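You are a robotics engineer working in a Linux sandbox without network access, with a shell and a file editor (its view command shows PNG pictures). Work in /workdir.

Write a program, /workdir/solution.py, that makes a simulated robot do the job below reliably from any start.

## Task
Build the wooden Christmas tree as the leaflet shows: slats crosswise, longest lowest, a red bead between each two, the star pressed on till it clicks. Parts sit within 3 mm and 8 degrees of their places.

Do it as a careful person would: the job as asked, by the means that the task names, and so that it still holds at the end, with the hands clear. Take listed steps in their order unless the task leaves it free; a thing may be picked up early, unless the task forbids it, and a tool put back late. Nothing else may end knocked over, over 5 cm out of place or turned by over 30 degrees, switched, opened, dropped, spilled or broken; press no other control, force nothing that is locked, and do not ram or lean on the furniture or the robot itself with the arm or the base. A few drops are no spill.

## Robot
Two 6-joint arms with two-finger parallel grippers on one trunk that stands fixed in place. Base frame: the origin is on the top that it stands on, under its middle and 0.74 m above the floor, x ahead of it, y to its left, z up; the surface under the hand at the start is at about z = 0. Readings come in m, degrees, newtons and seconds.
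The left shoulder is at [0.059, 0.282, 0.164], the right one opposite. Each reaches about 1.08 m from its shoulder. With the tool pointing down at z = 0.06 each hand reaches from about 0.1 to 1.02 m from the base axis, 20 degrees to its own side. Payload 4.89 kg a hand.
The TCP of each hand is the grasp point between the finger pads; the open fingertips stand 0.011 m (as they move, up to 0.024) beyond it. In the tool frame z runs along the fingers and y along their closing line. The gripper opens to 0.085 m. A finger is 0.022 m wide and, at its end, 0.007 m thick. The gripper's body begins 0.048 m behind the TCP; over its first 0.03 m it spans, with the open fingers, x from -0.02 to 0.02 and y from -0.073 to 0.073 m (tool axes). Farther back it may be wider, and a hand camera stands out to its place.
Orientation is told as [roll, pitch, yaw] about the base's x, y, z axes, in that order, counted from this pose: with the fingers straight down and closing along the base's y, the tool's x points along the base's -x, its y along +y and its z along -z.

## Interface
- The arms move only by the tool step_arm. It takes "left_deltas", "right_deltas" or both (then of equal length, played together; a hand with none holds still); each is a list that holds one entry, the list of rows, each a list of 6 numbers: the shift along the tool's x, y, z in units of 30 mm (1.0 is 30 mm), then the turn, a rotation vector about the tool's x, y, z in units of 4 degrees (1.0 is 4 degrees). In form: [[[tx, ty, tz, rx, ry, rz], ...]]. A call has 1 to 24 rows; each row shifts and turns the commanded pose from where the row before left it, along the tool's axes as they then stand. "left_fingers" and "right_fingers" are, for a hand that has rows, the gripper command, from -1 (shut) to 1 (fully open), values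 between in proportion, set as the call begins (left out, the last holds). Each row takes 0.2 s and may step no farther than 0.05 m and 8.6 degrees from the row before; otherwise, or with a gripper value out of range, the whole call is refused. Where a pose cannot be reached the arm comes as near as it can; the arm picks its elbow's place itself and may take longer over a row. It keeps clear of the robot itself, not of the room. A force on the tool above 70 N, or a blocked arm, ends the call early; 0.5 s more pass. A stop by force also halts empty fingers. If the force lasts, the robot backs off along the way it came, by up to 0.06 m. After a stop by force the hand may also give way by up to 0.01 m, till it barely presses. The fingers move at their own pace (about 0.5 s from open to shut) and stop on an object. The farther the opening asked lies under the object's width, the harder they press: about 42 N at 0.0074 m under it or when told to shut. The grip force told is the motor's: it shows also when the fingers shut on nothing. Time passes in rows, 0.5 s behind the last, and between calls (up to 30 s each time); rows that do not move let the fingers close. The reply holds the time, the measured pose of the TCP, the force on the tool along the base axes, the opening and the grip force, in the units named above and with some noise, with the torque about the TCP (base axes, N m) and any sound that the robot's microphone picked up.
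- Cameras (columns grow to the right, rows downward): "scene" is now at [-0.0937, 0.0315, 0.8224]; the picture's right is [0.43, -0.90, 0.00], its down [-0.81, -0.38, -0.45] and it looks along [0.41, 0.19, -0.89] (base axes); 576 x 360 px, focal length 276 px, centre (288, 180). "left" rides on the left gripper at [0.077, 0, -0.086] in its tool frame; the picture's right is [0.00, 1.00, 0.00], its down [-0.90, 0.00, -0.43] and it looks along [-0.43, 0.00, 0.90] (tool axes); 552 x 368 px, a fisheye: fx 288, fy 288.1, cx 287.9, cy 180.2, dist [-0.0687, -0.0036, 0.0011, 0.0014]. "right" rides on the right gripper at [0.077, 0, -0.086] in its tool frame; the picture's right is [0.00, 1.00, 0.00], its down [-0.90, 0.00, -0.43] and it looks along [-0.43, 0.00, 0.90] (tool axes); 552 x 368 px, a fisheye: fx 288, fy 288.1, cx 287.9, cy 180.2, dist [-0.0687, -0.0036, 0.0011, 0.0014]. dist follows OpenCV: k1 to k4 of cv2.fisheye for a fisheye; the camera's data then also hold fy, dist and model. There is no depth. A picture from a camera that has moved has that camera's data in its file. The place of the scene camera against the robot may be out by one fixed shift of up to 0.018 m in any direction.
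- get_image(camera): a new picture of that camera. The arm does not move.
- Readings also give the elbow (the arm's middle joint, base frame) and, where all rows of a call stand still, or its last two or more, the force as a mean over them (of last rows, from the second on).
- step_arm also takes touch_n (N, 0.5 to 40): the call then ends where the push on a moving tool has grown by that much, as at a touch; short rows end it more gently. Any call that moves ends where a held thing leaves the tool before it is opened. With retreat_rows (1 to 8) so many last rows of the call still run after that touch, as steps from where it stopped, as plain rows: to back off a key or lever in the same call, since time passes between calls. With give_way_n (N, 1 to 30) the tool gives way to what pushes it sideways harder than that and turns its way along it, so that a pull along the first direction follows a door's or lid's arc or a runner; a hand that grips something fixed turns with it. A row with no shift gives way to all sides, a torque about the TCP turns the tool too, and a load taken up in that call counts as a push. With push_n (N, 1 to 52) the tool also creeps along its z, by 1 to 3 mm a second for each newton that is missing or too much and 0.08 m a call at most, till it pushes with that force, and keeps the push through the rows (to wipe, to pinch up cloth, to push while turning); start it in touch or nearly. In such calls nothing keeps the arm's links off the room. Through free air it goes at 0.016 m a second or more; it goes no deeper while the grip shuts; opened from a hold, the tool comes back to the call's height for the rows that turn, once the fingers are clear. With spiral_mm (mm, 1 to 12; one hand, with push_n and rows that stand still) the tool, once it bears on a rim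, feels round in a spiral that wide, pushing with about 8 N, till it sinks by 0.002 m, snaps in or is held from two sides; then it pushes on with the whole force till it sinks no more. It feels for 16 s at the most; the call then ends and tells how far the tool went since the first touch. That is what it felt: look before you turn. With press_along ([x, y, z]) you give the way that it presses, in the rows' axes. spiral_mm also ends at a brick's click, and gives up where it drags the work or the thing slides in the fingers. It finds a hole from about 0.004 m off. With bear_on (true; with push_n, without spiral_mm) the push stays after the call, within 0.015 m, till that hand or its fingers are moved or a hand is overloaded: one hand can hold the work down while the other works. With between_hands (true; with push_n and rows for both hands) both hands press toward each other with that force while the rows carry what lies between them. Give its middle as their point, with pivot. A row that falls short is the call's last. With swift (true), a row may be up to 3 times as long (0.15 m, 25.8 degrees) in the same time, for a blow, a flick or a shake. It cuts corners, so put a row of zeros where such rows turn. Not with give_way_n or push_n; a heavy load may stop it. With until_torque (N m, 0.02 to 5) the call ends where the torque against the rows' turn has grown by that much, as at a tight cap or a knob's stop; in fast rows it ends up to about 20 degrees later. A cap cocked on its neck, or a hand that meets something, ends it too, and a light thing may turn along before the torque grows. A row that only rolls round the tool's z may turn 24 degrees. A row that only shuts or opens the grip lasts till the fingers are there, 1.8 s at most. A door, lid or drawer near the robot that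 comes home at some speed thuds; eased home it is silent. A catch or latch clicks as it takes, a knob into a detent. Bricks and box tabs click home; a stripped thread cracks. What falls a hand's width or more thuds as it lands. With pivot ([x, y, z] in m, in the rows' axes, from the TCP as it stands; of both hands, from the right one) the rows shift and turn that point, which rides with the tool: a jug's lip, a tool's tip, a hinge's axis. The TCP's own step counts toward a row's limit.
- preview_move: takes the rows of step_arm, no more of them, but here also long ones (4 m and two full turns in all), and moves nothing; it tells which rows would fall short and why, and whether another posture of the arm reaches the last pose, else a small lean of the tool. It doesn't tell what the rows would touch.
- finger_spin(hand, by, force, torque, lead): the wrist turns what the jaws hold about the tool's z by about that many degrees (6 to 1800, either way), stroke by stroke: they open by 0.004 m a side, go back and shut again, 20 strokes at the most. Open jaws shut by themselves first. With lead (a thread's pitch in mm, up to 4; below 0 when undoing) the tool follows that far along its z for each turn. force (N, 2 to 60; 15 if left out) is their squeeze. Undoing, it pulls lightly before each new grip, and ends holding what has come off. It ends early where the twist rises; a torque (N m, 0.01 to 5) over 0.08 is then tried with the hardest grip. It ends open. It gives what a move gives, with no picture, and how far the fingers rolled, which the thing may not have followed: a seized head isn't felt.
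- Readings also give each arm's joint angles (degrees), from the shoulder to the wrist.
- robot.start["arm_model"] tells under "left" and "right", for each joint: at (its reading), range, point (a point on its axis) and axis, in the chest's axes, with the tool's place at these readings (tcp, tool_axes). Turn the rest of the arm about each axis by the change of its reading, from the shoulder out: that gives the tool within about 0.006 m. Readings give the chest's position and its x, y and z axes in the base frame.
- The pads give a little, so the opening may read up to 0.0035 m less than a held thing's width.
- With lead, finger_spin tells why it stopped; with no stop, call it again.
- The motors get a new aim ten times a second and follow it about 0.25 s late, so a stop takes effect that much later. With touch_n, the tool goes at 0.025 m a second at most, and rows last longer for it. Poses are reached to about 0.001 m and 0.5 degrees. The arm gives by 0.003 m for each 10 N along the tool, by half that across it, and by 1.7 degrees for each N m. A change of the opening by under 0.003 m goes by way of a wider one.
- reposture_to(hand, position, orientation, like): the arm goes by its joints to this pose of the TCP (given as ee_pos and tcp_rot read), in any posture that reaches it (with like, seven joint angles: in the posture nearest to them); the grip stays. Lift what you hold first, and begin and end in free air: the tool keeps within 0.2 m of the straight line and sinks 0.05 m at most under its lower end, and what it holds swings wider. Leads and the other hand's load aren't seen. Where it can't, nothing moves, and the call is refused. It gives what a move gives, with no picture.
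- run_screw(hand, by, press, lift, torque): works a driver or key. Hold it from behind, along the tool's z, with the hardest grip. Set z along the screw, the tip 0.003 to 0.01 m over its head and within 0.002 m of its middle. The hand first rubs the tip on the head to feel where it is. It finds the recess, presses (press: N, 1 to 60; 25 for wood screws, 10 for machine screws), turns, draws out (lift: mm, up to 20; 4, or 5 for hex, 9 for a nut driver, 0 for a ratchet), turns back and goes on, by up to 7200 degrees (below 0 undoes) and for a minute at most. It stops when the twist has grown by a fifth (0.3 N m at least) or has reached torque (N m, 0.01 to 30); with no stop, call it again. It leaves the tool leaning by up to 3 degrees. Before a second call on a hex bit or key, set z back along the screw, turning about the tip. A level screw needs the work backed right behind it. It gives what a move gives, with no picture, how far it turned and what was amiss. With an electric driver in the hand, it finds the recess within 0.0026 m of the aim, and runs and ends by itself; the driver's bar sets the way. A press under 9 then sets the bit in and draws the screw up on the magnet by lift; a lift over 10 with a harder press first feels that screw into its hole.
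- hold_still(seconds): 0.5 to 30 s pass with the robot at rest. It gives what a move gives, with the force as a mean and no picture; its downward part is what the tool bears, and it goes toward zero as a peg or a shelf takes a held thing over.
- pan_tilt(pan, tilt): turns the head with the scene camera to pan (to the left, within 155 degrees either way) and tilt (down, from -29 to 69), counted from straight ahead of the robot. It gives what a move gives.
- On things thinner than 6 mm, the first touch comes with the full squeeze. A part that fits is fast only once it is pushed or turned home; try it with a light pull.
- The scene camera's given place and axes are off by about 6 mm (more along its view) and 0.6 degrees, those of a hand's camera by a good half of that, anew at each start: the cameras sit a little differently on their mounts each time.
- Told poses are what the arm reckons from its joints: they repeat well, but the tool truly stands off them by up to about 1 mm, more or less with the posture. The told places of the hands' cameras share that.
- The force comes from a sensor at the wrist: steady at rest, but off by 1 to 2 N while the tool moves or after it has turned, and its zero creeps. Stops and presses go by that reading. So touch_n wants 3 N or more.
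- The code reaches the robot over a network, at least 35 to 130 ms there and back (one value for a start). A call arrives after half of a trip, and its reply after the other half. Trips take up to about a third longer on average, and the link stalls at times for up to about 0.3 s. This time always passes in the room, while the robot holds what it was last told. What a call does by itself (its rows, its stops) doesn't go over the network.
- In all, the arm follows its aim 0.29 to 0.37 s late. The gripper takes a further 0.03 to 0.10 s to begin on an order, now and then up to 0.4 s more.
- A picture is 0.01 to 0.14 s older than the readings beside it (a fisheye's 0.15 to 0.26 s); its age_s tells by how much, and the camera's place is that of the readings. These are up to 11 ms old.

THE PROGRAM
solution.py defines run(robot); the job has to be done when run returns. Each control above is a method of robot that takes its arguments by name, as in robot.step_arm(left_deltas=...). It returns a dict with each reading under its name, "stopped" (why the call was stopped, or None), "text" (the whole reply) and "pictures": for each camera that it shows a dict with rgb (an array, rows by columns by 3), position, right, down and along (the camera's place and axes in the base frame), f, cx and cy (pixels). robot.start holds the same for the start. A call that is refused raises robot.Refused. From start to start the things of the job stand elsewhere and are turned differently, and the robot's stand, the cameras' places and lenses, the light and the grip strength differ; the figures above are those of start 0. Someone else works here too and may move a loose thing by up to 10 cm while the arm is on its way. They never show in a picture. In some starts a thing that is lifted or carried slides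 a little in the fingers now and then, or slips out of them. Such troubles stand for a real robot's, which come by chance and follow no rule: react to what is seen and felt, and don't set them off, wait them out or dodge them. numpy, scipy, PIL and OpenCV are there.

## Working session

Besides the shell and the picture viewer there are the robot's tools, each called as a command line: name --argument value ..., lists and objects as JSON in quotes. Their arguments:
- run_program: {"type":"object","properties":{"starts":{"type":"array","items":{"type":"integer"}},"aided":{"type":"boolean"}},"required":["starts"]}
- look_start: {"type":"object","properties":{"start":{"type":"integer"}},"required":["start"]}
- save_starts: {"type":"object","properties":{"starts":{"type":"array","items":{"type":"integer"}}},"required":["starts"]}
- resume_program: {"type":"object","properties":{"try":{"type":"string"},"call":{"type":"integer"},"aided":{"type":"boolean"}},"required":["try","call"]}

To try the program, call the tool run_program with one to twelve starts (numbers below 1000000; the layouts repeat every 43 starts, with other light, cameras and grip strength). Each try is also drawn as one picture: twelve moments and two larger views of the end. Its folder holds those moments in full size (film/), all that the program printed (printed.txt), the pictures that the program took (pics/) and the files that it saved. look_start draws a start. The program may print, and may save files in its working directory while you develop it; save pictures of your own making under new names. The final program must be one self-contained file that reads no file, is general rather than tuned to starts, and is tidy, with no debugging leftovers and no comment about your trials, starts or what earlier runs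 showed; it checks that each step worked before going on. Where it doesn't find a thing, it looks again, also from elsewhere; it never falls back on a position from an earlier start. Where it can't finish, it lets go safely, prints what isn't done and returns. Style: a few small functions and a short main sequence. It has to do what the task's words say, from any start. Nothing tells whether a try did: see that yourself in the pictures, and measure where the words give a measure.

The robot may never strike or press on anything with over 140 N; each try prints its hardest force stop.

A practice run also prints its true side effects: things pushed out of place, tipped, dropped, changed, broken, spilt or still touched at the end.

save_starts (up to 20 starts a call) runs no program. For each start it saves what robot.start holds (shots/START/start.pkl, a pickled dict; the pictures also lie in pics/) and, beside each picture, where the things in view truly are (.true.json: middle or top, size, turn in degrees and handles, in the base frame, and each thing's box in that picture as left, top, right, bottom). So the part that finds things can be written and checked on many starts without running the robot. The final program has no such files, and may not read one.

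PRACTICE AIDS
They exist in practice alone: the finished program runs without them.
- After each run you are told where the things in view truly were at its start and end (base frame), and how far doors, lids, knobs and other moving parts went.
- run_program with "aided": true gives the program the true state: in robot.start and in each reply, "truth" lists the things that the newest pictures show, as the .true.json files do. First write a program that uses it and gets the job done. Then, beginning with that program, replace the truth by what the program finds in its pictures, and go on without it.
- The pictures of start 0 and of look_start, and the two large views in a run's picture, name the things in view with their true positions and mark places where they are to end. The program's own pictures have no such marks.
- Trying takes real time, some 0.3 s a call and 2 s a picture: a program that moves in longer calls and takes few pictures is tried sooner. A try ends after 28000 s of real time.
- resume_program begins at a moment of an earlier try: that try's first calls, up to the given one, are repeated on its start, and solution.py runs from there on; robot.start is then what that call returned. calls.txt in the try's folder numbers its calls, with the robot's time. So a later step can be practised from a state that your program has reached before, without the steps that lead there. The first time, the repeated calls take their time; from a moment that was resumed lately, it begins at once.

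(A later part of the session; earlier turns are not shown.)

run_program --starts '[43,44,45,46,47,48,49,50,51,52,53,54]' --aided true

```text
start 43: the program ran to its end; ended at 710 s after 266 calls; force stops 0; side effects: none; picture: runs/018_start43/film.png
truly, at the start (base frame, m): log tree stand middle [0.129, 0.213, 0.114], turned 176.0 degrees; longest green slat middle [0.391, 0.533, 0.007], turned -101.0 degrees; red spacer bead middle [0.274, 0.226, 0.011], turned -11.0 degrees; long green slat middle [0.194, 0.46, 0.007], turned -62.0 degrees; red spacer bead middle [0.287, 0.141, 0.011], turned -88.0 degrees; middle green slat middle [0.313, 0.454, 0.007], turned -90.0 degrees; red spacer bead middle [0.347, 0.15, 0.011], turned -91.0 degrees; short green slat middle [0.402, 0.04, 0.007], turned -85.0 degrees; red spacer bead middle [0.296, 0.04, 0.011], turned 139.0 degrees; shortest green slat middle [0.403, -0.094, 0.007], turned -153.0 degrees; gold star middle [0.301, -0.126, 0.04], turned -78.0 degrees; slat tree leaflet middle [0.591, 0.551, 0.133], turned -92.0 degrees
truly, at the end (base frame, m): log tree stand middle [0.127, 0.213, 0.114], turned 173.0 degrees; longest green slat middle [0.127, 0.212, 0.073], turned -7.0 degrees; long green slat middle [0.128, 0.212, 0.106], turned -98.0 degrees; middle green slat middle [0.127, 0.212, 0.14], turned 173.0 degrees; red spacer bead middle [0.128, 0.212, 0.157], turned -9.0 degrees; short green slat middle [0.127, 0.212, 0.174], turned 83.0 degrees; shortest green slat middle [0.127, 0.213, 0.208], turned -7.0 degrees; gold star middle [0.127, 0.213, 0.256], turned -7.0 degrees
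The tree is built and the star has clicked on.

start 44: the program ran to its end; ended at 595 s after 241 calls; force stops 0; side effects: none; picture: runs/018_start44/film.png
truly, at the start (base frame, m): log tree stand middle [0.342, 0.15, 0.114], turned 67.0 degrees; longest green slat middle [0.424, 0.402, 0.007], turned -91.0 degrees; red spacer bead middle [0.225, -0.002, 0.011], turned -154.0 degrees; long green slat middle [0.288, 0.421, 0.007], turned -90.0 degrees; red spacer bead middle [0.247, -0.084, 0.011], turned 177.0 degrees; middle green slat middle [0.357, 0.379, 0.007], turned -92.0 degrees; red spacer bead middle [0.49, 0.033, 0.011], turned -102.0 degrees; short green slat middle [0.482, -0.091, 0.007], turned 33.0 degrees; red spacer bead middle [0.322, -0.077, 0.011], turned -62.0 degrees; shortest green slat middle [0.457, -0.243, 0.007], turned -106.0 degrees; gold star middle [0.367, -0.219, 0.04], turned -70.0 degrees; slat tree leaflet middle [0.598, 0.479, 0.133], turned -85.0 degrees
truly, at the end (base frame, m): log tree stand middle [0.337, 0.146, 0.114], turned 69.0 degrees; longest green slat middle [0.337, 0.146, 0.073], turned 160.0 degrees; long green slat middle [0.337, 0.146, 0.106], turned 71.0 degrees; middle green slat middle [0.336, 0.146, 0.14], turned -21.0 degrees; short green slat middle [0.337, 0.146, 0.174], turned 69.0 degrees; shortest green slat middle [0.337, 0.147, 0.208], turned -21.0 degrees; gold star middle [0.337, 0.146, 0.256], turned -21.0 degrees
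Setback: the long slat slipped out of the fingers.
The tree is built and the star has clicked on.

start 45: the program ran to its end; ended at 724 s after 299 calls; force stops 0; side effects: none; picture: runs/018_start45/film.png
truly, at the start (base frame, m): log tree stand middle [0.216, 0.209, 0.114], turned 31.0 degrees; longest green slat middle [0.381, 0.468, 0.007], turned -91.0 degrees; red spacer bead middle [0.224, 0.053, 0.011], turned 29.0 degrees; long green slat middle [0.241, 0.488, 0.007], turned -95.0 degrees; red spacer bead middle [0.142, 0.051, 0.011], turned -104.0 degrees; middle green slat middle [0.307, 0.478, 0.007], turned -86.0 degrees; red spacer bead middle [0.377, 0.111, 0.011], turned 112.0 degrees; short green slat middle [0.416, -0.041, 0.007], turned -60.0 degrees; red spacer bead middle [0.251, -0.066, 0.011], turned -63.0 degrees; shortest green slat middle [0.431, -0.2, 0.007], turned -122.0 degrees; gold star middle [0.249, -0.187, 0.04], turned -56.0 degrees; slat tree leaflet middle [0.542, 0.483, 0.133], turned -93.0 degrees
truly, at the end (base frame, m): log tree stand middle [0.217, 0.207, 0.114], turned 29.0 degrees; longest green slat middle [0.217, 0.206, 0.073], turned -150.0 degrees; long green slat middle [0.218, 0.207, 0.106], turned 121.0 degrees; middle green slat middle [0.217, 0.207, 0.14], turned 27.0 degrees; short green slat middle [0.217, 0.206, 0.174], turned 118.0 degrees; shortest green slat middle [0.217, 0.207, 0.208], turned -151.0 degrees; gold star middle [0.217, 0.207, 0.256], turned 29.0 degrees
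Setback: the right arm has no clear way.
Setback: the right arm has no clear way.
The tree is built and the star has clicked on.

start 46: the program ran to its end; ended at 28 s after 24 calls; force stops 0; side effects: none; picture: runs/018_start46/film.png
truly, at the start (base frame, m): log tree stand middle [0.397, 0.156, 0.114], turned -102.0 degrees; longest green slat middle [0.467, 0.406, 0.007], turned -94.0 degrees; red spacer bead middle [0.289, -0.013, 0.011], turned -72.0 degrees; long green slat middle [0.178, 0.343, 0.007], turned 92.0 degrees; red spacer bead middle [0.414, -0.031, 0.011], turned -95.0 degrees; middle green slat middle [0.35, 0.404, 0.007], turned 72.0 degrees; red spacer bead middle [0.358, -0.009, 0.011], turned -88.0 degrees; short green slat middle [0.517, -0.031, 0.007], turned 103.0 degrees; red spacer bead middle [0.352, -0.067, 0.011], turned -100.0 degrees; shortest green slat middle [0.338, -0.261, 0.007], turned 177.0 degrees; gold star middle [0.254, -0.188, 0.04], turned -136.0 degrees; slat tree leaflet middle [0.619, 0.385, 0.133], turned -94.0 degrees
truly, at the end (base frame, m): log tree stand middle [0.397, 0.156, 0.114], turned -102.0 degrees; longest green slat middle [0.467, 0.406, 0.007], turned -94.0 degrees; red spacer bead middle [0.289, -0.013, 0.011], turned -72.0 degrees; long green slat middle [0.178, 0.343, 0.007], turned 92.0 degrees; red spacer bead middle [0.414, -0.031, 0.011], turned -95.0 degrees; middle green slat middle [0.35, 0.404, 0.007], turned 72.0 degrees; red spacer bead middle [0.358, -0.009, 0.011], turned -88.0 degrees; short green slat middle [0.517, -0.031, 0.007], turned 103.0 degrees; red spacer bead middle [0.352, -0.067, 0.011], turned -100.0 degrees; shortest green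 slat middle [0.338, -0.261, 0.007], turned 177.0 degrees; gold star middle [0.254, -0.188, 0.04], turned -136.0 degrees
Setback: the right arm has no clear way.
Setback: the right arm has no clear way.
Setback: the right arm has no clear way.
Setback: the right arm has no clear way.
Setback: the right arm has no clear way.
Setback: the right arm has no clear way.
Setback: the right arm has no clear way.
Setback: the right arm has no clear way.
Setback: the right arm has no clear way.
Setback: the right arm has no clear way.
Setback: the right arm has no clear way.
Setback: the right arm has no clear way.
Setback: the right arm has no clear way.
Setback: the right arm has no clear way.
Setback: the right arm has no clear way.
Setback: the right arm has no clear way.
Setback: the right arm has no clear way.
Setback: the right arm has no clear way.
Setback: the right arm has no clear way.
Setback: the right arm has no clear way.
Setback: the right arm has no clear way.
Setback: the right arm has no clear way.
Not on the tree: longest slat, bead, long slat, bead, middle slat, bead, short slat, bead, shortest slat, star.

start 47: the program ran to its end; ended at 668 s after 272 calls; force stops 0; side effects: none; picture: runs/018_start47/film.png
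truly, at the start (base frame, m): log tree stand middle [0.365, 0.149, 0.114], turned 145.0 degrees; longest green slat middle [0.434, 0.428, 0.007], turned -97.0 degrees; red spacer bead middle [0.174, 0.108, 0.011], turned -90.0 degrees; long green slat middle [0.208, 0.281, 0.007], turned -86.0 degrees; red spacer bead middle [0.311, -0.137, 0.011], turned -121.0 degrees; middle green slat middle [0.323, 0.377, 0.007], turned -113.0 degrees; red spacer bead middle [0.303, -0.005, 0.011], turned 148.0 degrees; short green slat middle [0.452, -0.081, 0.007], turned 148.0 degrees; red spacer bead middle [0.308, -0.07, 0.011], turned -95.0 degrees; shortest green slat middle [0.439, -0.264, 0.007], turned -71.0 degrees; gold star middle [0.183, -0.096, 0.04], turned -113.0 degrees; slat tree leaflet middle [0.594, 0.276, 0.133], turned -90.0 degrees
truly, at the end (base frame, m): log tree stand middle [0.361, 0.149, 0.114], turned 144.0 degrees; longest green slat middle [0.36, 0.15, 0.073], turned 144.0 degrees; long green slat middle [0.361, 0.149, 0.106], turned 54.0 degrees; middle green slat middle [0.36, 0.15, 0.14], turned -36.0 degrees; short green slat middle [0.36, 0.149, 0.174], turned -126.0 degrees; red spacer bead middle [0.36, 0.15, 0.157], turned -86.0 degrees; shortest green slat middle [0.36, 0.149, 0.208], turned -36.0 degrees; gold star middle [0.361, 0.149, 0.256], turned 144.0 degrees
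Setback: the short slat slipped out of the fingers.
Setback: the bead slipped out of the fingers.
The tree is built and the star has clicked on.

start 48: the program ran to its end; ended at 584 s after 251 calls; force stops 0; side effects: none; picture: runs/018_start48/film.png
truly, at the start (base frame, m): log tree stand middle [0.329, 0.126, 0.114], turned 7.0 degrees; longest green slat middle [0.47, 0.355, 0.007], turned -87.0 degrees; red spacer bead middle [0.186, 0.072, 0.011], turned -100.0 degrees; long green slat middle [0.213, 0.347, 0.007], turned -52.0 degrees; red spacer bead middle [0.331, -0.125, 0.011], turned -99.0 degrees; middle green slat middle [0.37, 0.399, 0.007], turned 108.0 degrees; red spacer bead middle [0.425, -0.025, 0.011], turned -102.0 degrees; short green slat middle [0.498, 0.017, 0.007], turned -108.0 degrees; red spacer bead middle [0.359, -0.035, 0.011], turned 72.0 degrees; shortest green slat middle [0.51, -0.176, 0.007], turned 22.0 degrees; gold star middle [0.219, -0.079, 0.04], turned -119.0 degrees; slat tree leaflet middle [0.625, 0.391, 0.133], turned -84.0 degrees
truly, at the end (base frame, m): log tree stand middle [0.324, 0.121, 0.114], turned 8.0 degrees; longest green slat middle [0.324, 0.12, 0.073], turned -83.0 degrees; long green slat middle [0.324, 0.12, 0.106], turned -172.0 degrees; red spacer bead middle [0.324, 0.12, 0.191], turned -77.0 degrees; middle green slat middle [0.324, 0.12, 0.14], turned 98.0 degrees; red spacer bead middle [0.324, 0.12, 0.157], turned -106.0 degrees; short green slat middle [0.324, 0.121, 0.174], turned -173.0 degrees; red spacer bead middle [0.324, 0.12, 0.123], turned 76.0 degrees; shortest green slat middle [0.325, 0.12, 0.208], turned 98.0 degrees; gold star middle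 [0.324, 0.121, 0.256], turned -83.0 degrees
Setback: the longest slat slipped out of the fingers.
The tree is built and the star has clicked on.

start 49: the program ran to its end; ended at 744 s after 295 calls; force stops 0; side effects: none; picture: runs/018_start49/film.png
truly, at the start (base frame, m): log tree stand middle [0.429, 0.144, 0.114], turned -169.0 degrees; longest green slat middle [0.453, 0.391, 0.007], turned -105.0 degrees; red spacer bead middle [0.225, 0.047, 0.011], turned -60.0 degrees; long green slat middle [0.275, 0.364, 0.007], turned -79.0 degrees; red spacer bead middle [0.254, -0.023, 0.011], turned -121.0 degrees; middle green slat middle [0.36, 0.44, 0.007], turned -94.0 degrees; red spacer bead middle [0.286, 0.079, 0.011], turned -92.0 degrees; short green slat middle [0.447, -0.074, 0.007], turned -56.0 degrees; red spacer bead middle [0.332, -0.105, 0.011], turned -89.0 degrees; shortest green slat middle [0.401, -0.224, 0.007], turned -135.0 degrees; gold star middle [0.298, -0.21, 0.04], turned -71.0 degrees; slat tree leaflet middle [0.624, 0.467, 0.133], turned -89.0 degrees
truly, at the end (base frame, m): log tree stand middle [0.426, 0.143, 0.114], turned -169.0 degrees; longest green slat middle [0.426, 0.143, 0.073], turned -171.0 degrees; long green slat middle [0.426, 0.142, 0.106], turned -78.0 degrees; middle green slat middle [0.426, 0.142, 0.14], turned -170.0 degrees; short green slat middle [0.426, 0.142, 0.174], turned 101.0 degrees; shortest green slat middle [0.426, 0.142, 0.208], turned -169.0 degrees; gold star middle [0.426, 0.143, 0.256], turned 11.0 degrees
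Setback: the longest slat slipped out of the fingers.
Setback: the bead slipped out of the fingers.
Setback: the middle slat slipped out of the fingers.
The tree is built and the star has clicked on.

start 50: the program ran to its end; ended at 10 s after 5 calls; force stops 0; side effects: none; picture: runs/018_start50/film.png
truly, at the start (base frame, m): log tree stand middle [0.26, 0.157, 0.114], turned -87.0 degrees; longest green slat middle [0.424, 0.434, 0.007], turned -92.0 degrees; red spacer bead middle [0.299, 0.012, 0.011], turned -54.0 degrees; long green slat middle [0.243, 0.394, 0.007], turned 75.0 degrees; red spacer bead middle [0.199, -0.072, 0.011], turned 57.0 degrees; middle green slat middle [0.351, 0.364, 0.007], turned -98.0 degrees; red spacer bead middle [0.375, 0.005, 0.011], turned -84.0 degrees; short green slat middle [0.575, 0.013, 0.007], turned -57.0 degrees; red spacer bead middle [0.265, -0.06, 0.011], turned -65.0 degrees; shortest green slat middle [0.454, -0.125, 0.007], turned -106.0 degrees; gold star middle [0.349, -0.157, 0.04], turned -107.0 degrees; slat tree leaflet middle [0.594, 0.417, 0.133], turned -92.0 degrees
truly, at the end (base frame, m): log tree stand middle [0.26, 0.157, 0.114], turned -87.0 degrees; longest green slat middle [0.424, 0.434, 0.007], turned -92.0 degrees; red spacer bead middle [0.299, 0.012, 0.011], turned -54.0 degrees; long green slat middle [0.243, 0.394, 0.007], turned 75.0 degrees; red spacer bead middle [0.199, -0.072, 0.011], turned 57.0 degrees; middle green slat middle [0.351, 0.364, 0.007], turned -98.0 degrees; red spacer bead middle [0.375, 0.005, 0.011], turned -84.0 degrees; short green slat middle [0.575, 0.013, 0.007], turned -57.0 degrees; red spacer bead middle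 [0.265, -0.06, 0.011], turned -65.0 degrees; shortest green slat middle [0.454, -0.125, 0.007], turned -106.0 degrees; gold star middle [0.349, -0.157, 0.04], turned -107.0 degrees
Setback: the right arm has no clear way.
Setback: the right arm has no clear way.
Setback: the right arm has no clear way.
Setback: the right arm has no clear way.
Setback: the right arm has no clear way.
Setback: the right arm has no clear way.
Setback: the right arm has no clear way.
Setback: the right arm has no clear way.
Setback: the right arm has no clear way.
Setback: the right arm has no clear way.
Setback: the right arm has no clear way.
Setback: the right arm has no clear way.
Setback: the right arm has no clear way.
Setback: the right arm has no clear way.
Setback: the right arm has no clear way.
Setback: the right arm has no clear way.
Setback: the right arm has no clear way.
Setback: the right arm has no clear way.
Setback: the right arm has no clear way.
Setback: the right arm has no clear way.
Setback: the right arm has no clear way.
Setback: the right arm has no clear way.
Not on the tree: longest slat, bead, long slat, bead, middle slat, bead, short slat, bead, shortest slat, star.

start 51: the program ran to its end; ended at 10 s after 6 calls; force stops 0; side effects: none; picture: runs/018_start51/film.png
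truly, at the start (base frame, m): log tree stand middle [0.338, 0.075, 0.114], turned -91.0 degrees; longest green slat middle [0.394, 0.306, 0.007], turned -89.0 degrees; red spacer bead middle [0.177, -0.028, 0.011], turned 98.0 degrees; long green slat middle [0.111, 0.251, 0.007], turned -69.0 degrees; red spacer bead middle [0.137, -0.094, 0.011], turned -80.0 degrees; middle green slat middle [0.253, 0.298, 0.007], turned 61.0 degrees; red spacer bead middle [0.285, -0.054, 0.011], turned -127.0 degrees; short green slat middle [0.507, -0.033, 0.007], turned -65.0 degrees; red spacer bead middle [0.358, -0.094, 0.011], turned -167.0 degrees; shortest green slat middle [0.477, -0.186, 0.007], turned -69.0 degrees; gold star middle [0.148, -0.167, 0.04], turned -94.0 degrees; slat tree leaflet middle [0.562, 0.266, 0.133], turned -93.0 degrees
truly, at the end (base frame, m): log tree stand middle [0.338, 0.075, 0.114], turned -91.0 degrees; longest green slat middle [0.394, 0.306, 0.007], turned -89.0 degrees; red spacer bead middle [0.177, -0.028, 0.011], turned 98.0 degrees; long green slat middle [0.111, 0.251, 0.007], turned -69.0 degrees; red spacer bead middle [0.137, -0.094, 0.011], turned -80.0 degrees; middle green slat middle [0.253, 0.298, 0.007], turned 61.0 degrees; red spacer bead middle [0.285, -0.054, 0.011], turned -127.0 degrees; short green slat middle [0.507, -0.033, 0.007], turned -65.0 degrees; red spacer bead middle [0.358, -0.094, 0.011], turned -167.0 degrees; shortest green slat middle [0.477, -0.186, 0.007], turned -69.0 degrees; gold star middle [0.148, -0.167, 0.04], turned -94.0 degrees
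Setback: the right arm has no clear way.
Setback: the right arm has no clear way.
Setback: the right arm has no clear way.
Setback: the right arm has no clear way.
Setback: the right arm has no clear way.
Setback: the right arm has no clear way.
Setback: the right arm has no clear way.
Setback: the right arm has no clear way.
Setback: the right arm has no clear way.
Setback: the right arm has no clear way.
Setback: the right arm has no clear way.
Setback: the right arm has no clear way.
Setback: the right arm has no clear way.
Setback: the right arm has no clear way.
Setback: the right arm has no clear way.
Setback: the right arm has no clear way.
Setback: the right arm has no clear way.
Setback: the right arm has no clear way.
Setback: the right arm has no clear way.
Setback: the right arm has no clear way.
Setback: the right arm has no clear way.
Setback: the right arm has no clear way.
Not on the tree: longest slat, bead, long slat, bead, middle slat, bead, short slat, bead, shortest slat, star.

start 52: the program ran to its end; ended at 10 s after 4 calls; force stops 0; side effects: none; picture: runs/018_start52/film.png
truly, at the start (base frame, m): log tree stand middle [0.387, 0.12, 0.114], turned -4.0 degrees; longest green slat middle [0.451, 0.385, 0.007], turned -94.0 degrees; red spacer bead middle [0.233, 0.014, 0.011], turned -67.0 degrees; long green slat middle [0.204, 0.283, 0.007], turned -75.0 degrees; red spacer bead middle [0.228, -0.097, 0.011], turned 30.0 degrees; middle green slat middle [0.35, 0.346, 0.007], turned -82.0 degrees; red spacer bead middle [0.376, -0.003, 0.011], turned -82.0 degrees; short green slat middle [0.458, -0.077, 0.007], turned -88.0 degrees; red spacer bead middle [0.32, -0.025, 0.011], turned -21.0 degrees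; shortest green slat middle [0.55, -0.196, 0.007], turned -53.0 degrees; gold star middle [0.331, -0.218, 0.04], turned -58.0 degrees; slat tree leaflet middle [0.637, 0.365, 0.133], turned -89.0 degrees
truly, at the end (base frame, m): log tree stand middle [0.387, 0.12, 0.114], turned -4.0 degrees; longest green slat middle [0.451, 0.385, 0.007], turned -94.0 degrees; red spacer bead middle [0.233, 0.014, 0.011], turned -67.0 degrees; long green slat middle [0.204, 0.283, 0.007], turned -75.0 degrees; red spacer bead middle [0.228, -0.097, 0.011], turned 30.0 degrees; middle green slat middle [0.35, 0.346, 0.007], turned -82.0 degrees; red spacer bead middle [0.376, -0.003, 0.011], turned -82.0 degrees; short green slat middle [0.458, -0.077, 0.007], turned -88.0 degrees; red spacer bead middle [0.32, -0.025, 0.011], turned -21.0 degrees; shortest green slat middle [0.55, -0.196, 0.007], turned -53.0 degrees; gold star middle [0.331, -0.218, 0.04], turned -58.0 degrees
Setback: the right arm has no clear way.
Setback: the right arm has no clear way.
Setback: the right arm has no clear way.
Setback: the right arm has no clear way.
Setback: the right arm has no clear way.
Setback: the right arm has no clear way.
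Setback: the right arm has no clear way.
Setback: the right arm has no clear way.
Setback: the right arm has no clear way.
Setback: the right arm has no clear way.
Setback: the right arm has no clear way.
Setback: the right arm has no clear way.
Setback: the right arm has no clear way.
Setback: the right arm has no clear way.
Setback: the right arm has no clear way.
Setback: the right arm has no clear way.
Setback: the right arm has no clear way.
Setback: the right arm has no clear way.
Setback: the right arm has no clear way.
Setback: the right arm has no clear way.
Setback: the right arm has no clear way.
Setback: the right arm has no clear way.
Not on the tree: longest slat, bead, long slat, bead, middle slat, bead, short slat, bead, shortest slat, star.

start 53: the program ran to its end; ended at 568 s after 235 calls; force stops 0; side effects: none; picture: runs/018_start53/film.png
truly, at the start (base frame, m): log tree stand middle [0.313, 0.128, 0.114], turned 106.0 degrees; longest green slat middle [0.436, 0.4, 0.007], turned -96.0 degrees; red spacer bead middle [0.159, 0.058, 0.011], turned -88.0 degrees; long green slat middle [0.228, 0.381, 0.007], turned -103.0 degrees; red spacer bead middle [0.302, -0.085, 0.011], turned -92.0 degrees; middle green slat middle [0.325, 0.448, 0.007], turned -86.0 degrees; red spacer bead middle [0.475, 0.017, 0.011], turned -78.0 degrees; short green slat middle [0.588, 0.041, 0.007], turned -71.0 degrees; red spacer bead middle [0.395, -0.023, 0.011], turned -115.0 degrees; shortest green slat middle [0.56, -0.112, 0.007], turned 121.0 degrees; gold star middle [0.314, -0.168, 0.04], turned -91.0 degrees; slat tree leaflet middle [0.637, 0.381, 0.133], turned -87.0 degrees
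truly, at the end (base frame, m): log tree stand middle [0.312, 0.127, 0.114], turned 108.0 degrees; longest green slat middle [0.312, 0.127, 0.073], turned -162.0 degrees; long green slat middle [0.312, 0.127, 0.106], turned -72.0 degrees; middle green slat middle [0.312, 0.127, 0.14], turned -162.0 degrees; short green slat middle [0.312, 0.127, 0.174], turned -72.0 degrees; shortest green slat middle [0.312, 0.127, 0.208], turned -162.0 degrees; gold star middle [0.312, 0.127, 0.256], turned 18.0 degrees
The tree is built and the star has clicked on.

start 54: the program ran to its end; ended at 569 s after 227 calls; force stops 0; side effects: none; picture: runs/018_start54/film.png
truly, at the start (base frame, m): log tree stand middle [0.311, 0.202, 0.114], turned -11.0 degrees; longest green slat middle [0.431, 0.436, 0.007], turned -83.0 degrees; red spacer bead middle [0.147, 0.1, 0.011], turned -84.0 degrees; long green slat middle [0.224, 0.427, 0.007], turned -59.0 degrees; red spacer bead middle [0.156, 0.025, 0.011], turned -94.0 degrees; middle green slat middle [0.362, 0.42, 0.007], turned -90.0 degrees; red spacer bead middle [0.253, -0.012, 0.011], turned -81.0 degrees; short green slat middle [0.487, -0.045, 0.007], turned -114.0 degrees; red spacer bead middle [0.313, -0.044, 0.011], turned 26.0 degrees; shortest green slat middle [0.522, -0.24, 0.007], turned 100.0 degrees; gold star middle [0.41, -0.197, 0.04], turned -54.0 degrees; slat tree leaflet middle [0.598, 0.284, 0.133], turned -91.0 degrees
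truly, at the end (base frame, m): log tree stand middle [0.31, 0.205, 0.114], turned -8.0 degrees; longest green slat middle [0.31, 0.205, 0.073], turned -98.0 degrees; long green slat middle [0.31, 0.205, 0.106], turned -7.0 degrees; middle green slat middle [0.31, 0.205, 0.14], turned -98.0 degrees; short green slat middle [0.31, 0.206, 0.174], turned 172.0 degrees; shortest green slat middle [0.31, 0.205, 0.208], turned 82.0 degrees; gold star middle [0.31, 0.205, 0.256], turned -100.0 degrees
The tree is built and the star has clicked on.
```

```bash
cd /workdir; for s in 46 50 51 52; do echo "== $s"; head -24 runs/018_start$s/log.txt | grep -v "no clear" | cut -c1-150; done; echo == 45; grep -B8 -A4 "no clear" runs/018_start45/log.txt | cut -c1-170
```

```text
== 46
  #1 2s r rise n=4  p[ 637.6 -321.4  399.9] r[0 0 0] F[-0.1  0.4  0. ] g85.3  
  #2 3s l rise n=3  p[604.8 195.2 400.2] r[0 0 0] F[-0.3  0.4  0. ] g85.3  
  #3 8s l travel n=21  p[442.8 222.3 772.5] r[  0 -60  -9] F[ 1.9 -1.8  0.2] g85.3  
  #4 9s r rise n=1  p[ 637.8 -321.3  399.9] r[0 0 0] F[-0.5 -0.4 -0.6] g85.3  
  #5 10s r rise n=1  p[ 637.8 -321.3  399.8] r[0 0 0] F[-0.5 -0.5 -0.6] g85.3  
  #6 11s r rise n=1  p[ 637.8 -321.3  399.9] r[0 0 0] F[-0.3 -0.1 -0.3] g85.3  
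  #7 12s r rise n=1  p[ 637.8 -321.3  399.9] r[0 0 0] F[-0.4  0.  -0.3] g85.3  
  #8 12s r rise n=1  p[ 637.8 -321.3  399.9] r[0 0 0] F[-0.3 -0.1 -0.1] g85.3  
  #9 14s r rise n=1  p[ 637.8 -321.3  399.9] r[0 0 0] F[-0.3 -0.3 -0.6] g85.3  
  #10 14s r rise n=1  p[ 637.8 -321.3  399.9] r[0 0 0] F[ 0.  -0.1 -0.5] g85.3  
  #11 15s r rise n=1  p[ 637.8 -321.3  399.9] r[0 0 0] F[ 0.5  0.2 -0.9] g85.3  
  #12 16s r rise n=1  p[ 637.8 -321.3  399.8] r[0 0 0] F[ 0.4  0.2 -0.7] g85.3  
  #13 17s r rise n=1  p[ 637.8 -321.3  399.9] r[0 0 0] F[ 0.7 -0.2 -0.5] g85.3  
== 50
  #1 2s r rise n=5  p[ 686.  -286.8  399.7] r[0 0 0] F[-1.2 -0.4 -0.5] g85.1  
  #2 3s l rise n=3  p[514.6 223.1 399.8] r[0 0 0] F[ 0.4  0.6 -0.3] g85.1  
  #3 8s l travel n=19  p[447.4 232.3 773.5] r[  0 -60  -8] F[0.6 0.3 1.3] g85.1  
  #4 8s r rise n=1  p[ 686.  -286.7  399.6] r[0 0 0] F[-1.4 -0.3  0.3] g85.1  
  #5 10s r rise n=1  p[ 685.9 -287.   400.4] r[0 0 0] F[-1.2 -0.8 -0.3] g85.1  
== 51
  #1 1s r rise n=2  p[ 614.3 -415.6  399.6] r[0 0 0] F[ 0.1  0.3 -0.2] g85.1  
  #2 3s l rise n=5  p[533.4 172.1 400.3] r[0 0 0] F[-0.1 -0.2 -0.2] g85.1  
  #3 8s l travel n=20  p[428.7 196.7 773.5] r[  0 -60 -13] F[ 0.1 -1.1  0.1] g85.1  
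  #4 8s r rise n=1  p[ 614.3 -415.5  399.7] r[0 0 0] F[ 0.1  0.1 -0.2] g85.1  
  #5 10s r rise n=1  p[ 614.3 -415.5  399.7] r[0 0 0] F[ 0.2 -0.1 -0.3] g85.1  
  #6 10s r rise n=1  p[ 614.3 -415.6  400.6] r[0 0 0] F[ 0.  -0.2 -0.1] g85.1  
== 52
  #1 2s r rise n=5  p[ 651.9 -334.6  400.2] r[0 0 0] F[-0.5 -0.3 -0.9] g85.3  
  #2 4s l rise n=5  p[665.3 205.7 399.6] r[0 0 0] F[-0.2  0.4 -0.4] g85.3  
  #3 9s l travel n=24  p[448.7 234.6 773.4] r[  0 -60  -7] F[0.4 0.2 0.6] g85.3  
  #4 10s l travel n=2  p[448.6 234.7 773.4] r[  0 -60  -7] F[0.3 0.3 0.5] g85.3  
== 45
     FIT lying shortest slat [0.5 0.  0.  0.  0.  0.1] q0.88 ERR [ 0.1  0.4 -0.5] yaw -0.2 tilt 0.0/0
  #201 479s r pick_up n=1 touch_n=6 p[ 425.3 -208.3   27.6] r[  0 -20  58] F[-0.2  0.5  0.3] g46.8  
  #202 481s r set_fingers n=3 fingers=-1 p[ 425.2 -208.3   27.6] r[  0 -20  58] F[0.1 0.  0.1] g35.9  
  #203 483s r pick_up n=8  p[ 405.1 -240.4  130.6] r[  0 -20  58] F[-0.7  0.2  0.2] g35.9  
  #204 488s r travel n=24  p[413.4 -58.5 319.7] r[  0 -20  44] F[0.3 0.2 0.3] g35.9  
  #205 494s r travel n=23  p[231.8 156.6 276.9] r[  0 -20  29] F[-0.4  0.6 -0.1] g35.9  
  #206 picture v053 sight_load
     FIT held [ 1.3  0.  -0.5 -0.  -0.   0. ] q0.91 ERR [ 0.8  0.9 -0.6] yaw -0.4 tilt 0.3/0
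PRINT Setback: the right arm has no clear way.
  #207 500s r travel n=24  p[446.2 -85.7 320.5] r[  0 -20  38] F[0.1 0.5 0. ] g35.9  
  #208 504s r travel n=20  p[ 455.7 -245.1  135.3] r[  0 -20  45] F[-0.9  0.8  0.1] g35.9  
  #209 picture v054 sight_load
     FIT held [ 0.8 -0.  -0.5 -0.  -0.2  0. ] q0.83 ERR [ 1.3  1.4 -0.7] yaw -0.0 tilt 0.3/0
--
     FIT lying shortest slat [2.  0.4 0.  0.  0.  0.1] q0.94 ERR [ 0.3  0.2 -0.5] yaw 0.1 tilt 0.0/0
  #234 568s r pick_up n=2 touch_n=6 p[ 483.5 -218.2   26.5] r[  0 -20  45] F[ 0.2 -0.2 -0.1] g47.3  
  #235 570s r set_fingers n=3 fingers=-1 p[ 483.9 -218.1   26.4] r[  0 -20  45] F[ 0.4  0.3 -0.3] g35.9  
  #236 572s r pick_up n=8  p[ 457.5 -244.8  130.1] r[  0 -20  45] F[-0.8  0.3 -0.9] g35.9  
  #237 577s r travel n=24  p[425.9 -30.4 320.1] r[  0 -20  37] F[-1.   0.6 -0.5] g35.9  
  #238 582s r travel n=20  p[230.6 161.2 277.2] r[  0 -20  30] F[-0.1  0.2 -0.5] g35.9  
  #239 picture v062 sight_load
     FIT held [ 1.2  0.   0.2 -0.  -0.2  0. ] q0.88 ERR [ 1.4  0.8 -1.7] yaw -0.4 tilt 0.2/0
PRINT Setback: the right arm has no clear way.
  #240 588s r travel n=24  p[ 455.4 -176.6  290.3] r[  0 -20 -45] F[-1.  -0.3 -0.3] g35.9  
  #241 590s r travel n=5  p[ 455.  -176.2  135.3] r[  0 -20 -45] F[-1.   1.3 -0.3] g35.9  
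  #242 picture v063 sight_load
     FIT held [ 0.7  0.  -0.4 -0.  -0.3  0. ] q0.97 ERR [ 1.4 -1.5 -1. ] yaw 0.0 tilt 0.4/0
```

```bash
cd /workdir && wc -l src/*.py && cat src/d_reach.py
```

```text
   97 src/a_geometry.py
  122 src/b_shapes.py
  158 src/c_vision.py
  173 src/d_reach.py
  401 src/e_plan.py
   83 src/f_arm.py
  199 src/g_find.py
  312 src/h_work.py
 1545 total


# ---------------------------------------------------------------- the room that an arm takes

UPPER_ARM, FOREARM, WRIST_LINK, SIDESTEP, HAND_LENGTH = 0.425, 0.392, 0.1, 0.134, 0.242
JOINT_RANGES = np.array([(-165, 165), (-90, 108), (12, 158), (-60, 268), (20, 160), (-169, 169)])
ARM_MARGIN, SELF_MARGIN = 0.008, 0.02
CROSSING_HEIGHTS = (0.32, 0.42)

Block = collections.namedtuple("Block", "pose half rounding", defaults=[0.0])
Block.__doc__ = "An obstacle: a box with these half sizes, grown sideways by rounding."


def shoulder_of(side):
    return np.array([0.06, 0.42 * side, 0.164])


def to_polar(side, pose):
    """The arm's bearing, the wrist's reach and height, and the tool's angles against that bearing."""
    x, y, z = pose[:3, 3] - HAND_LENGTH * pose[:3, 2] - shoulder_of(side)
    reach = np.sqrt(max(x * x + y * y - SIDESTEP ** 2, 0))
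    bearing = np.degrees(np.arctan2(y, x) + side * np.arctan2(SIDESTEP, reach))
    angles = Rotation.from_matrix((frame(yaw=-bearing) @ pose @ DOWN)[:3, :3]).as_euler("ZYX", degrees=True)
    return np.r_[bearing, reach, z, angles]


def from_polar(side, polar):
    wrist = frame(shoulder_of(side), polar[0]) @ frame((polar[1], -side * SIDESTEP, polar[2]), *polar[3:])
    return wrist @ DOWN @ frame(HAND_LENGTH * UP)


def swing(side, first, second):
    """Poses on the way round the shoulder from first (left out) to second."""
    start, end = to_polar(side, first), to_polar(side, second)
    change = np.abs(end - start)
    length = np.hypot(change[1], change[2]) + np.radians(change[0] * (max(start[1], end[1]) + 0.1))
    length += np.radians(HAND_LENGTH * (change[4] + change[5] + 0.6 * change[3]))
    count = int(max(length / 0.035, (change[0] + change[3:].sum()) / 8)) + 1
    return [from_polar(side, polar) for polar in np.linspace(start, end, count + 1)[1:]]


def arm_links(side, poses):
    """For each pose the joint angles (NaN out of reach), and the links as (end, end, radius)."""
    base, tool_x, tool_z = shoulder_of(side) + 0 * poses[:, :3, 3], poses[:, :3, 0], poses[:, :3, 2]
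    wrist = poses[:, :3, 3] - HAND_LENGTH * tool_z
    x, y = (wrist - base).T[:2, :, None]
    with np.errstate(invalid="ignore"):
        bearing = np.arctan2(y, x) + side * np.arcsin(SIDESTEP / np.hypot(x, y))
        ahead = np.hstack([np.cos(bearing), np.sin(bearing), 0 * bearing])
        across = side * np.cross(ahead, UP)
        link = side * unit(np.cross(across, tool_z))
        knee = wrist - WRIST_LINK * link
        out, up = dot(knee - base, ahead), dot(knee - base, UP)
        bend = np.arccos((out ** 2 + up ** 2 - UPPER_ARM ** 2 - FOREARM ** 2) / (2 * UPPER_ARM * FOREARM))
    lean = np.arctan2(out, up) - np.arctan2(FOREARM * np.sin(bend), UPPER_ARM + FOREARM * np.cos(bend))
    nod = (lean + bend - np.arctan2(dot(link, ahead), dot(link, UP)) + 0.92 * np.pi) % (2 * np.pi) - 0.42 * np.pi
    roll = np.arctan2(side * dot(np.cross(link, tool_x), tool_z), -dot(link, tool_x))
    joints = np.degrees(np.hstack([-side * bearing, lean, bend, nod, np.arccos(dot(across, tool_z)), roll]))
    elbow = base + UPPER_ARM * (np.sin(lean) * ahead + np.cos(lean) * UP)
    return joints, [(base - 0.1 * UP, base + 0.02 * UP, 0.06),
                    (base + 0.038 * across, base + 0.158 * across, 0.06),
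                    (base + 0.138 * across, elbow + 0.138 * across, 0.05),
                    (elbow + 0.027 * across, elbow + 0.147 * across, 0.055),
                    (elbow + 0.007 * across, knee - 0.127 * across + 0.05 * unit(knee - elbow), 0.04),
                    (knee - 0.147 * across, knee - 0.007 * across, 0.04),
                    (knee - 0.025 * link, wrist + 0.01 * link, 0.04),
                    (wrist - 0.02 * tool_z, wrist + 0.127 * tool_z, 0.04)]


def balls_along(first, second, radius, count):
    """Balls (x, y, z, radius) in a row."""
    centres = np.linspace(first, second, count, axis=-2)
    return np.concatenate([centres, np.full((*centres.shape[:-1], 1), radius)], -1)


@functools.lru_cache(None)
def hand_balls(gap):
    """Balls that fill the gripper with its plug and camera, in the tool frame."""
    tip, half = finger_reach(gap), gap / 2
    rows = [((0, -0.05, -0.075), (0, 0.05, -0.075), 0.024, 5),
            ((0.083, 0, -0.095), (0.04, 0, -0.12), 0.021, 4)]
    rows += [((-0.045, y, -0.087), (-0.045, y, -0.11), 0.014, 3) for y in (-0.007, 0.007)]
    rows += [((x, -0.036, -0.055), (x, 0.036, -0.055), 0.012, 7) for x in (-0.011, 0.011)]
    for side in (-1, 1):
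        rows.append(((0, side * (half + 0.013), -0.022), (0, side * 0.05, -0.075), 0.019, 4))
        rows += [((x, side * (half + 0.006), tip - 0.006), (x, side * (half + 0.008), -0.012), 0.007, 4)
                 for x in (-0.005, 0.005)]
    return np.vstack([balls_along(*row) for row in rows])


def placed(balls, poses):
    centres = balls[:, :3] @ np.swapaxes(poses[..., :3, :3], -1, -2) + poses[..., None, :3, 3]
    return np.concatenate([centres, balls[:, 3:] + 0 * centres[..., :1]], -1)


def link_balls(links):
    counts = (4, 4, 12, 4, 15, 5, 5, 6)
    return [balls_along(first, second, radius + ARM_MARGIN, count) for (first, second, radius), count in zip(links, counts)]


def gap_to_blocks(balls, blocks):
    """For each row of balls, the least gap to the blocks."""
    nearest = np.full(len(balls), np.inf)
    for block in blocks:
        x, y, z = np.moveaxis(np.maximum(np.abs((balls[..., :3] - block.pose[:3, 3]) @ block.pose[:3, :3])
                                         - block.half, 0), -1, 0)
        distance = np.sqrt(np.maximum(np.sqrt(x * x + y * y) - block.rounding, 0) ** 2 + z * z)
        nearest = np.minimum(nearest, (distance - balls[..., 3]).min(1))
    return nearest


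def over_table(balls):
    """For each row of balls, the least gap to the table. The small ones, of fingertips and parts, may touch it."""
    return (balls[..., 2] - balls[..., 3] + np.where(balls[..., 3] < 0.01, 0.015, 0)).min(1)


def gap_between(first, second):
    """For each row, the least gap between the first balls and the second."""
    centres, others = first[..., :3], np.swapaxes(second[..., :3], 1, 2)
    squares = dot(centres, centres) + (others ** 2).sum(1, keepdims=True) - 2 * centres @ others
    return (np.sqrt(np.abs(squares)) - first[..., 3:] - second[:, None, :, 3]).min((1, 2), initial=np.inf)


class Space:
    """Tells where one arm can go, with a finger gap and a load (balls in the tool frame)."""

    def __init__(self, side, blocks, other_arm, gap, load=np.zeros((0, 4))):
        self.side, self.blocks, self.load = side, blocks, load
        self.hand = hand_balls(round(gap, 3))
        other_arm = other_arm[None]
        self.other = np.hstack(link_balls(arm_links(-side, other_arm)[1]) + [placed(hand_balls(WIDEST_GAP), other_arm)])

    def room_at(self, poses):
        """The room left at each pose; below zero where the arm cannot be, or is close to a joint's stop."""
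        poses, room = np.array(poses), np.full(len(poses), -1.0)
        joints, links = arm_links(self.side, poses)
        strain = np.maximum(JOINT_RANGES[:, 0] - joints, joints - JOINT_RANGES[:, 1]).max(1)
        able = strain < 7
        if able.any():
            links = [balls[able] for balls in link_balls(links)]
            hand, load = placed(self.hand, poses[able]), placed(self.load, poses[able])
            inner, moving = np.hstack(links[:3]), np.hstack(links[1:] + [hand, load])
            room[able] = np.min([np.where(strain > 0, -0.001 * strain, np.inf)[able],
                                 gap_to_blocks(moving, self.blocks), over_table(moving),
                                 gap_between(moving, self.other) - SELF_MARGIN, gap_between(load, inner),
                                 gap_between(np.hstack([links[-1], hand]), inner) - SELF_MARGIN], axis=0)
        return room

    def clearance(self, poses):
        return self.room_at(poses).min()

    def route(self, start, goal):
        """Poses from start to goal that keep clear of everything, or None."""
        if self.clearance([goal]) < 0:
            return None
        needed = np.clip(self.clearance([start, goal]) - 0.001, -0.008, 0.006)
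        direct = swing(self.side, start, goal)
        if self.clearance(direct) > (needed if apart(start, goal) < 0.06 else 0.025):
            return direct
        for height in CROSSING_HEIGHTS:
            for rise, fall in itertools.product(self.climbs(start, height, needed), self.climbs(goal, height, needed)):
                across = swing(self.side, rise[-1], fall[-1])
                if self.clearance(across) > needed:
                    return rise[1:] + rise[-1:] + across + fall[::-1]
        return None

    def climbs(self, pose, height, needed):
        """The clear ways from a pose up to a height: straight up, or going outward or inward too."""
        polar = to_polar(self.side, raised(pose, max(height - pose[2, 3], 0)))
        reaches = sorted({max(polar[1], least) for least in (0, 0.28, 0.38, 0.5)}) + [max(polar[1] - 0.12, 0.2)]
        tops = [from_polar(self.side, np.r_[polar[0], reach, polar[2:]]) for reach in reaches]
        ways = [[pose] + swing(self.side, pose, top) for top in tops]
        return [way for way in ways if self.clearance(way[1:]) > needed]
```

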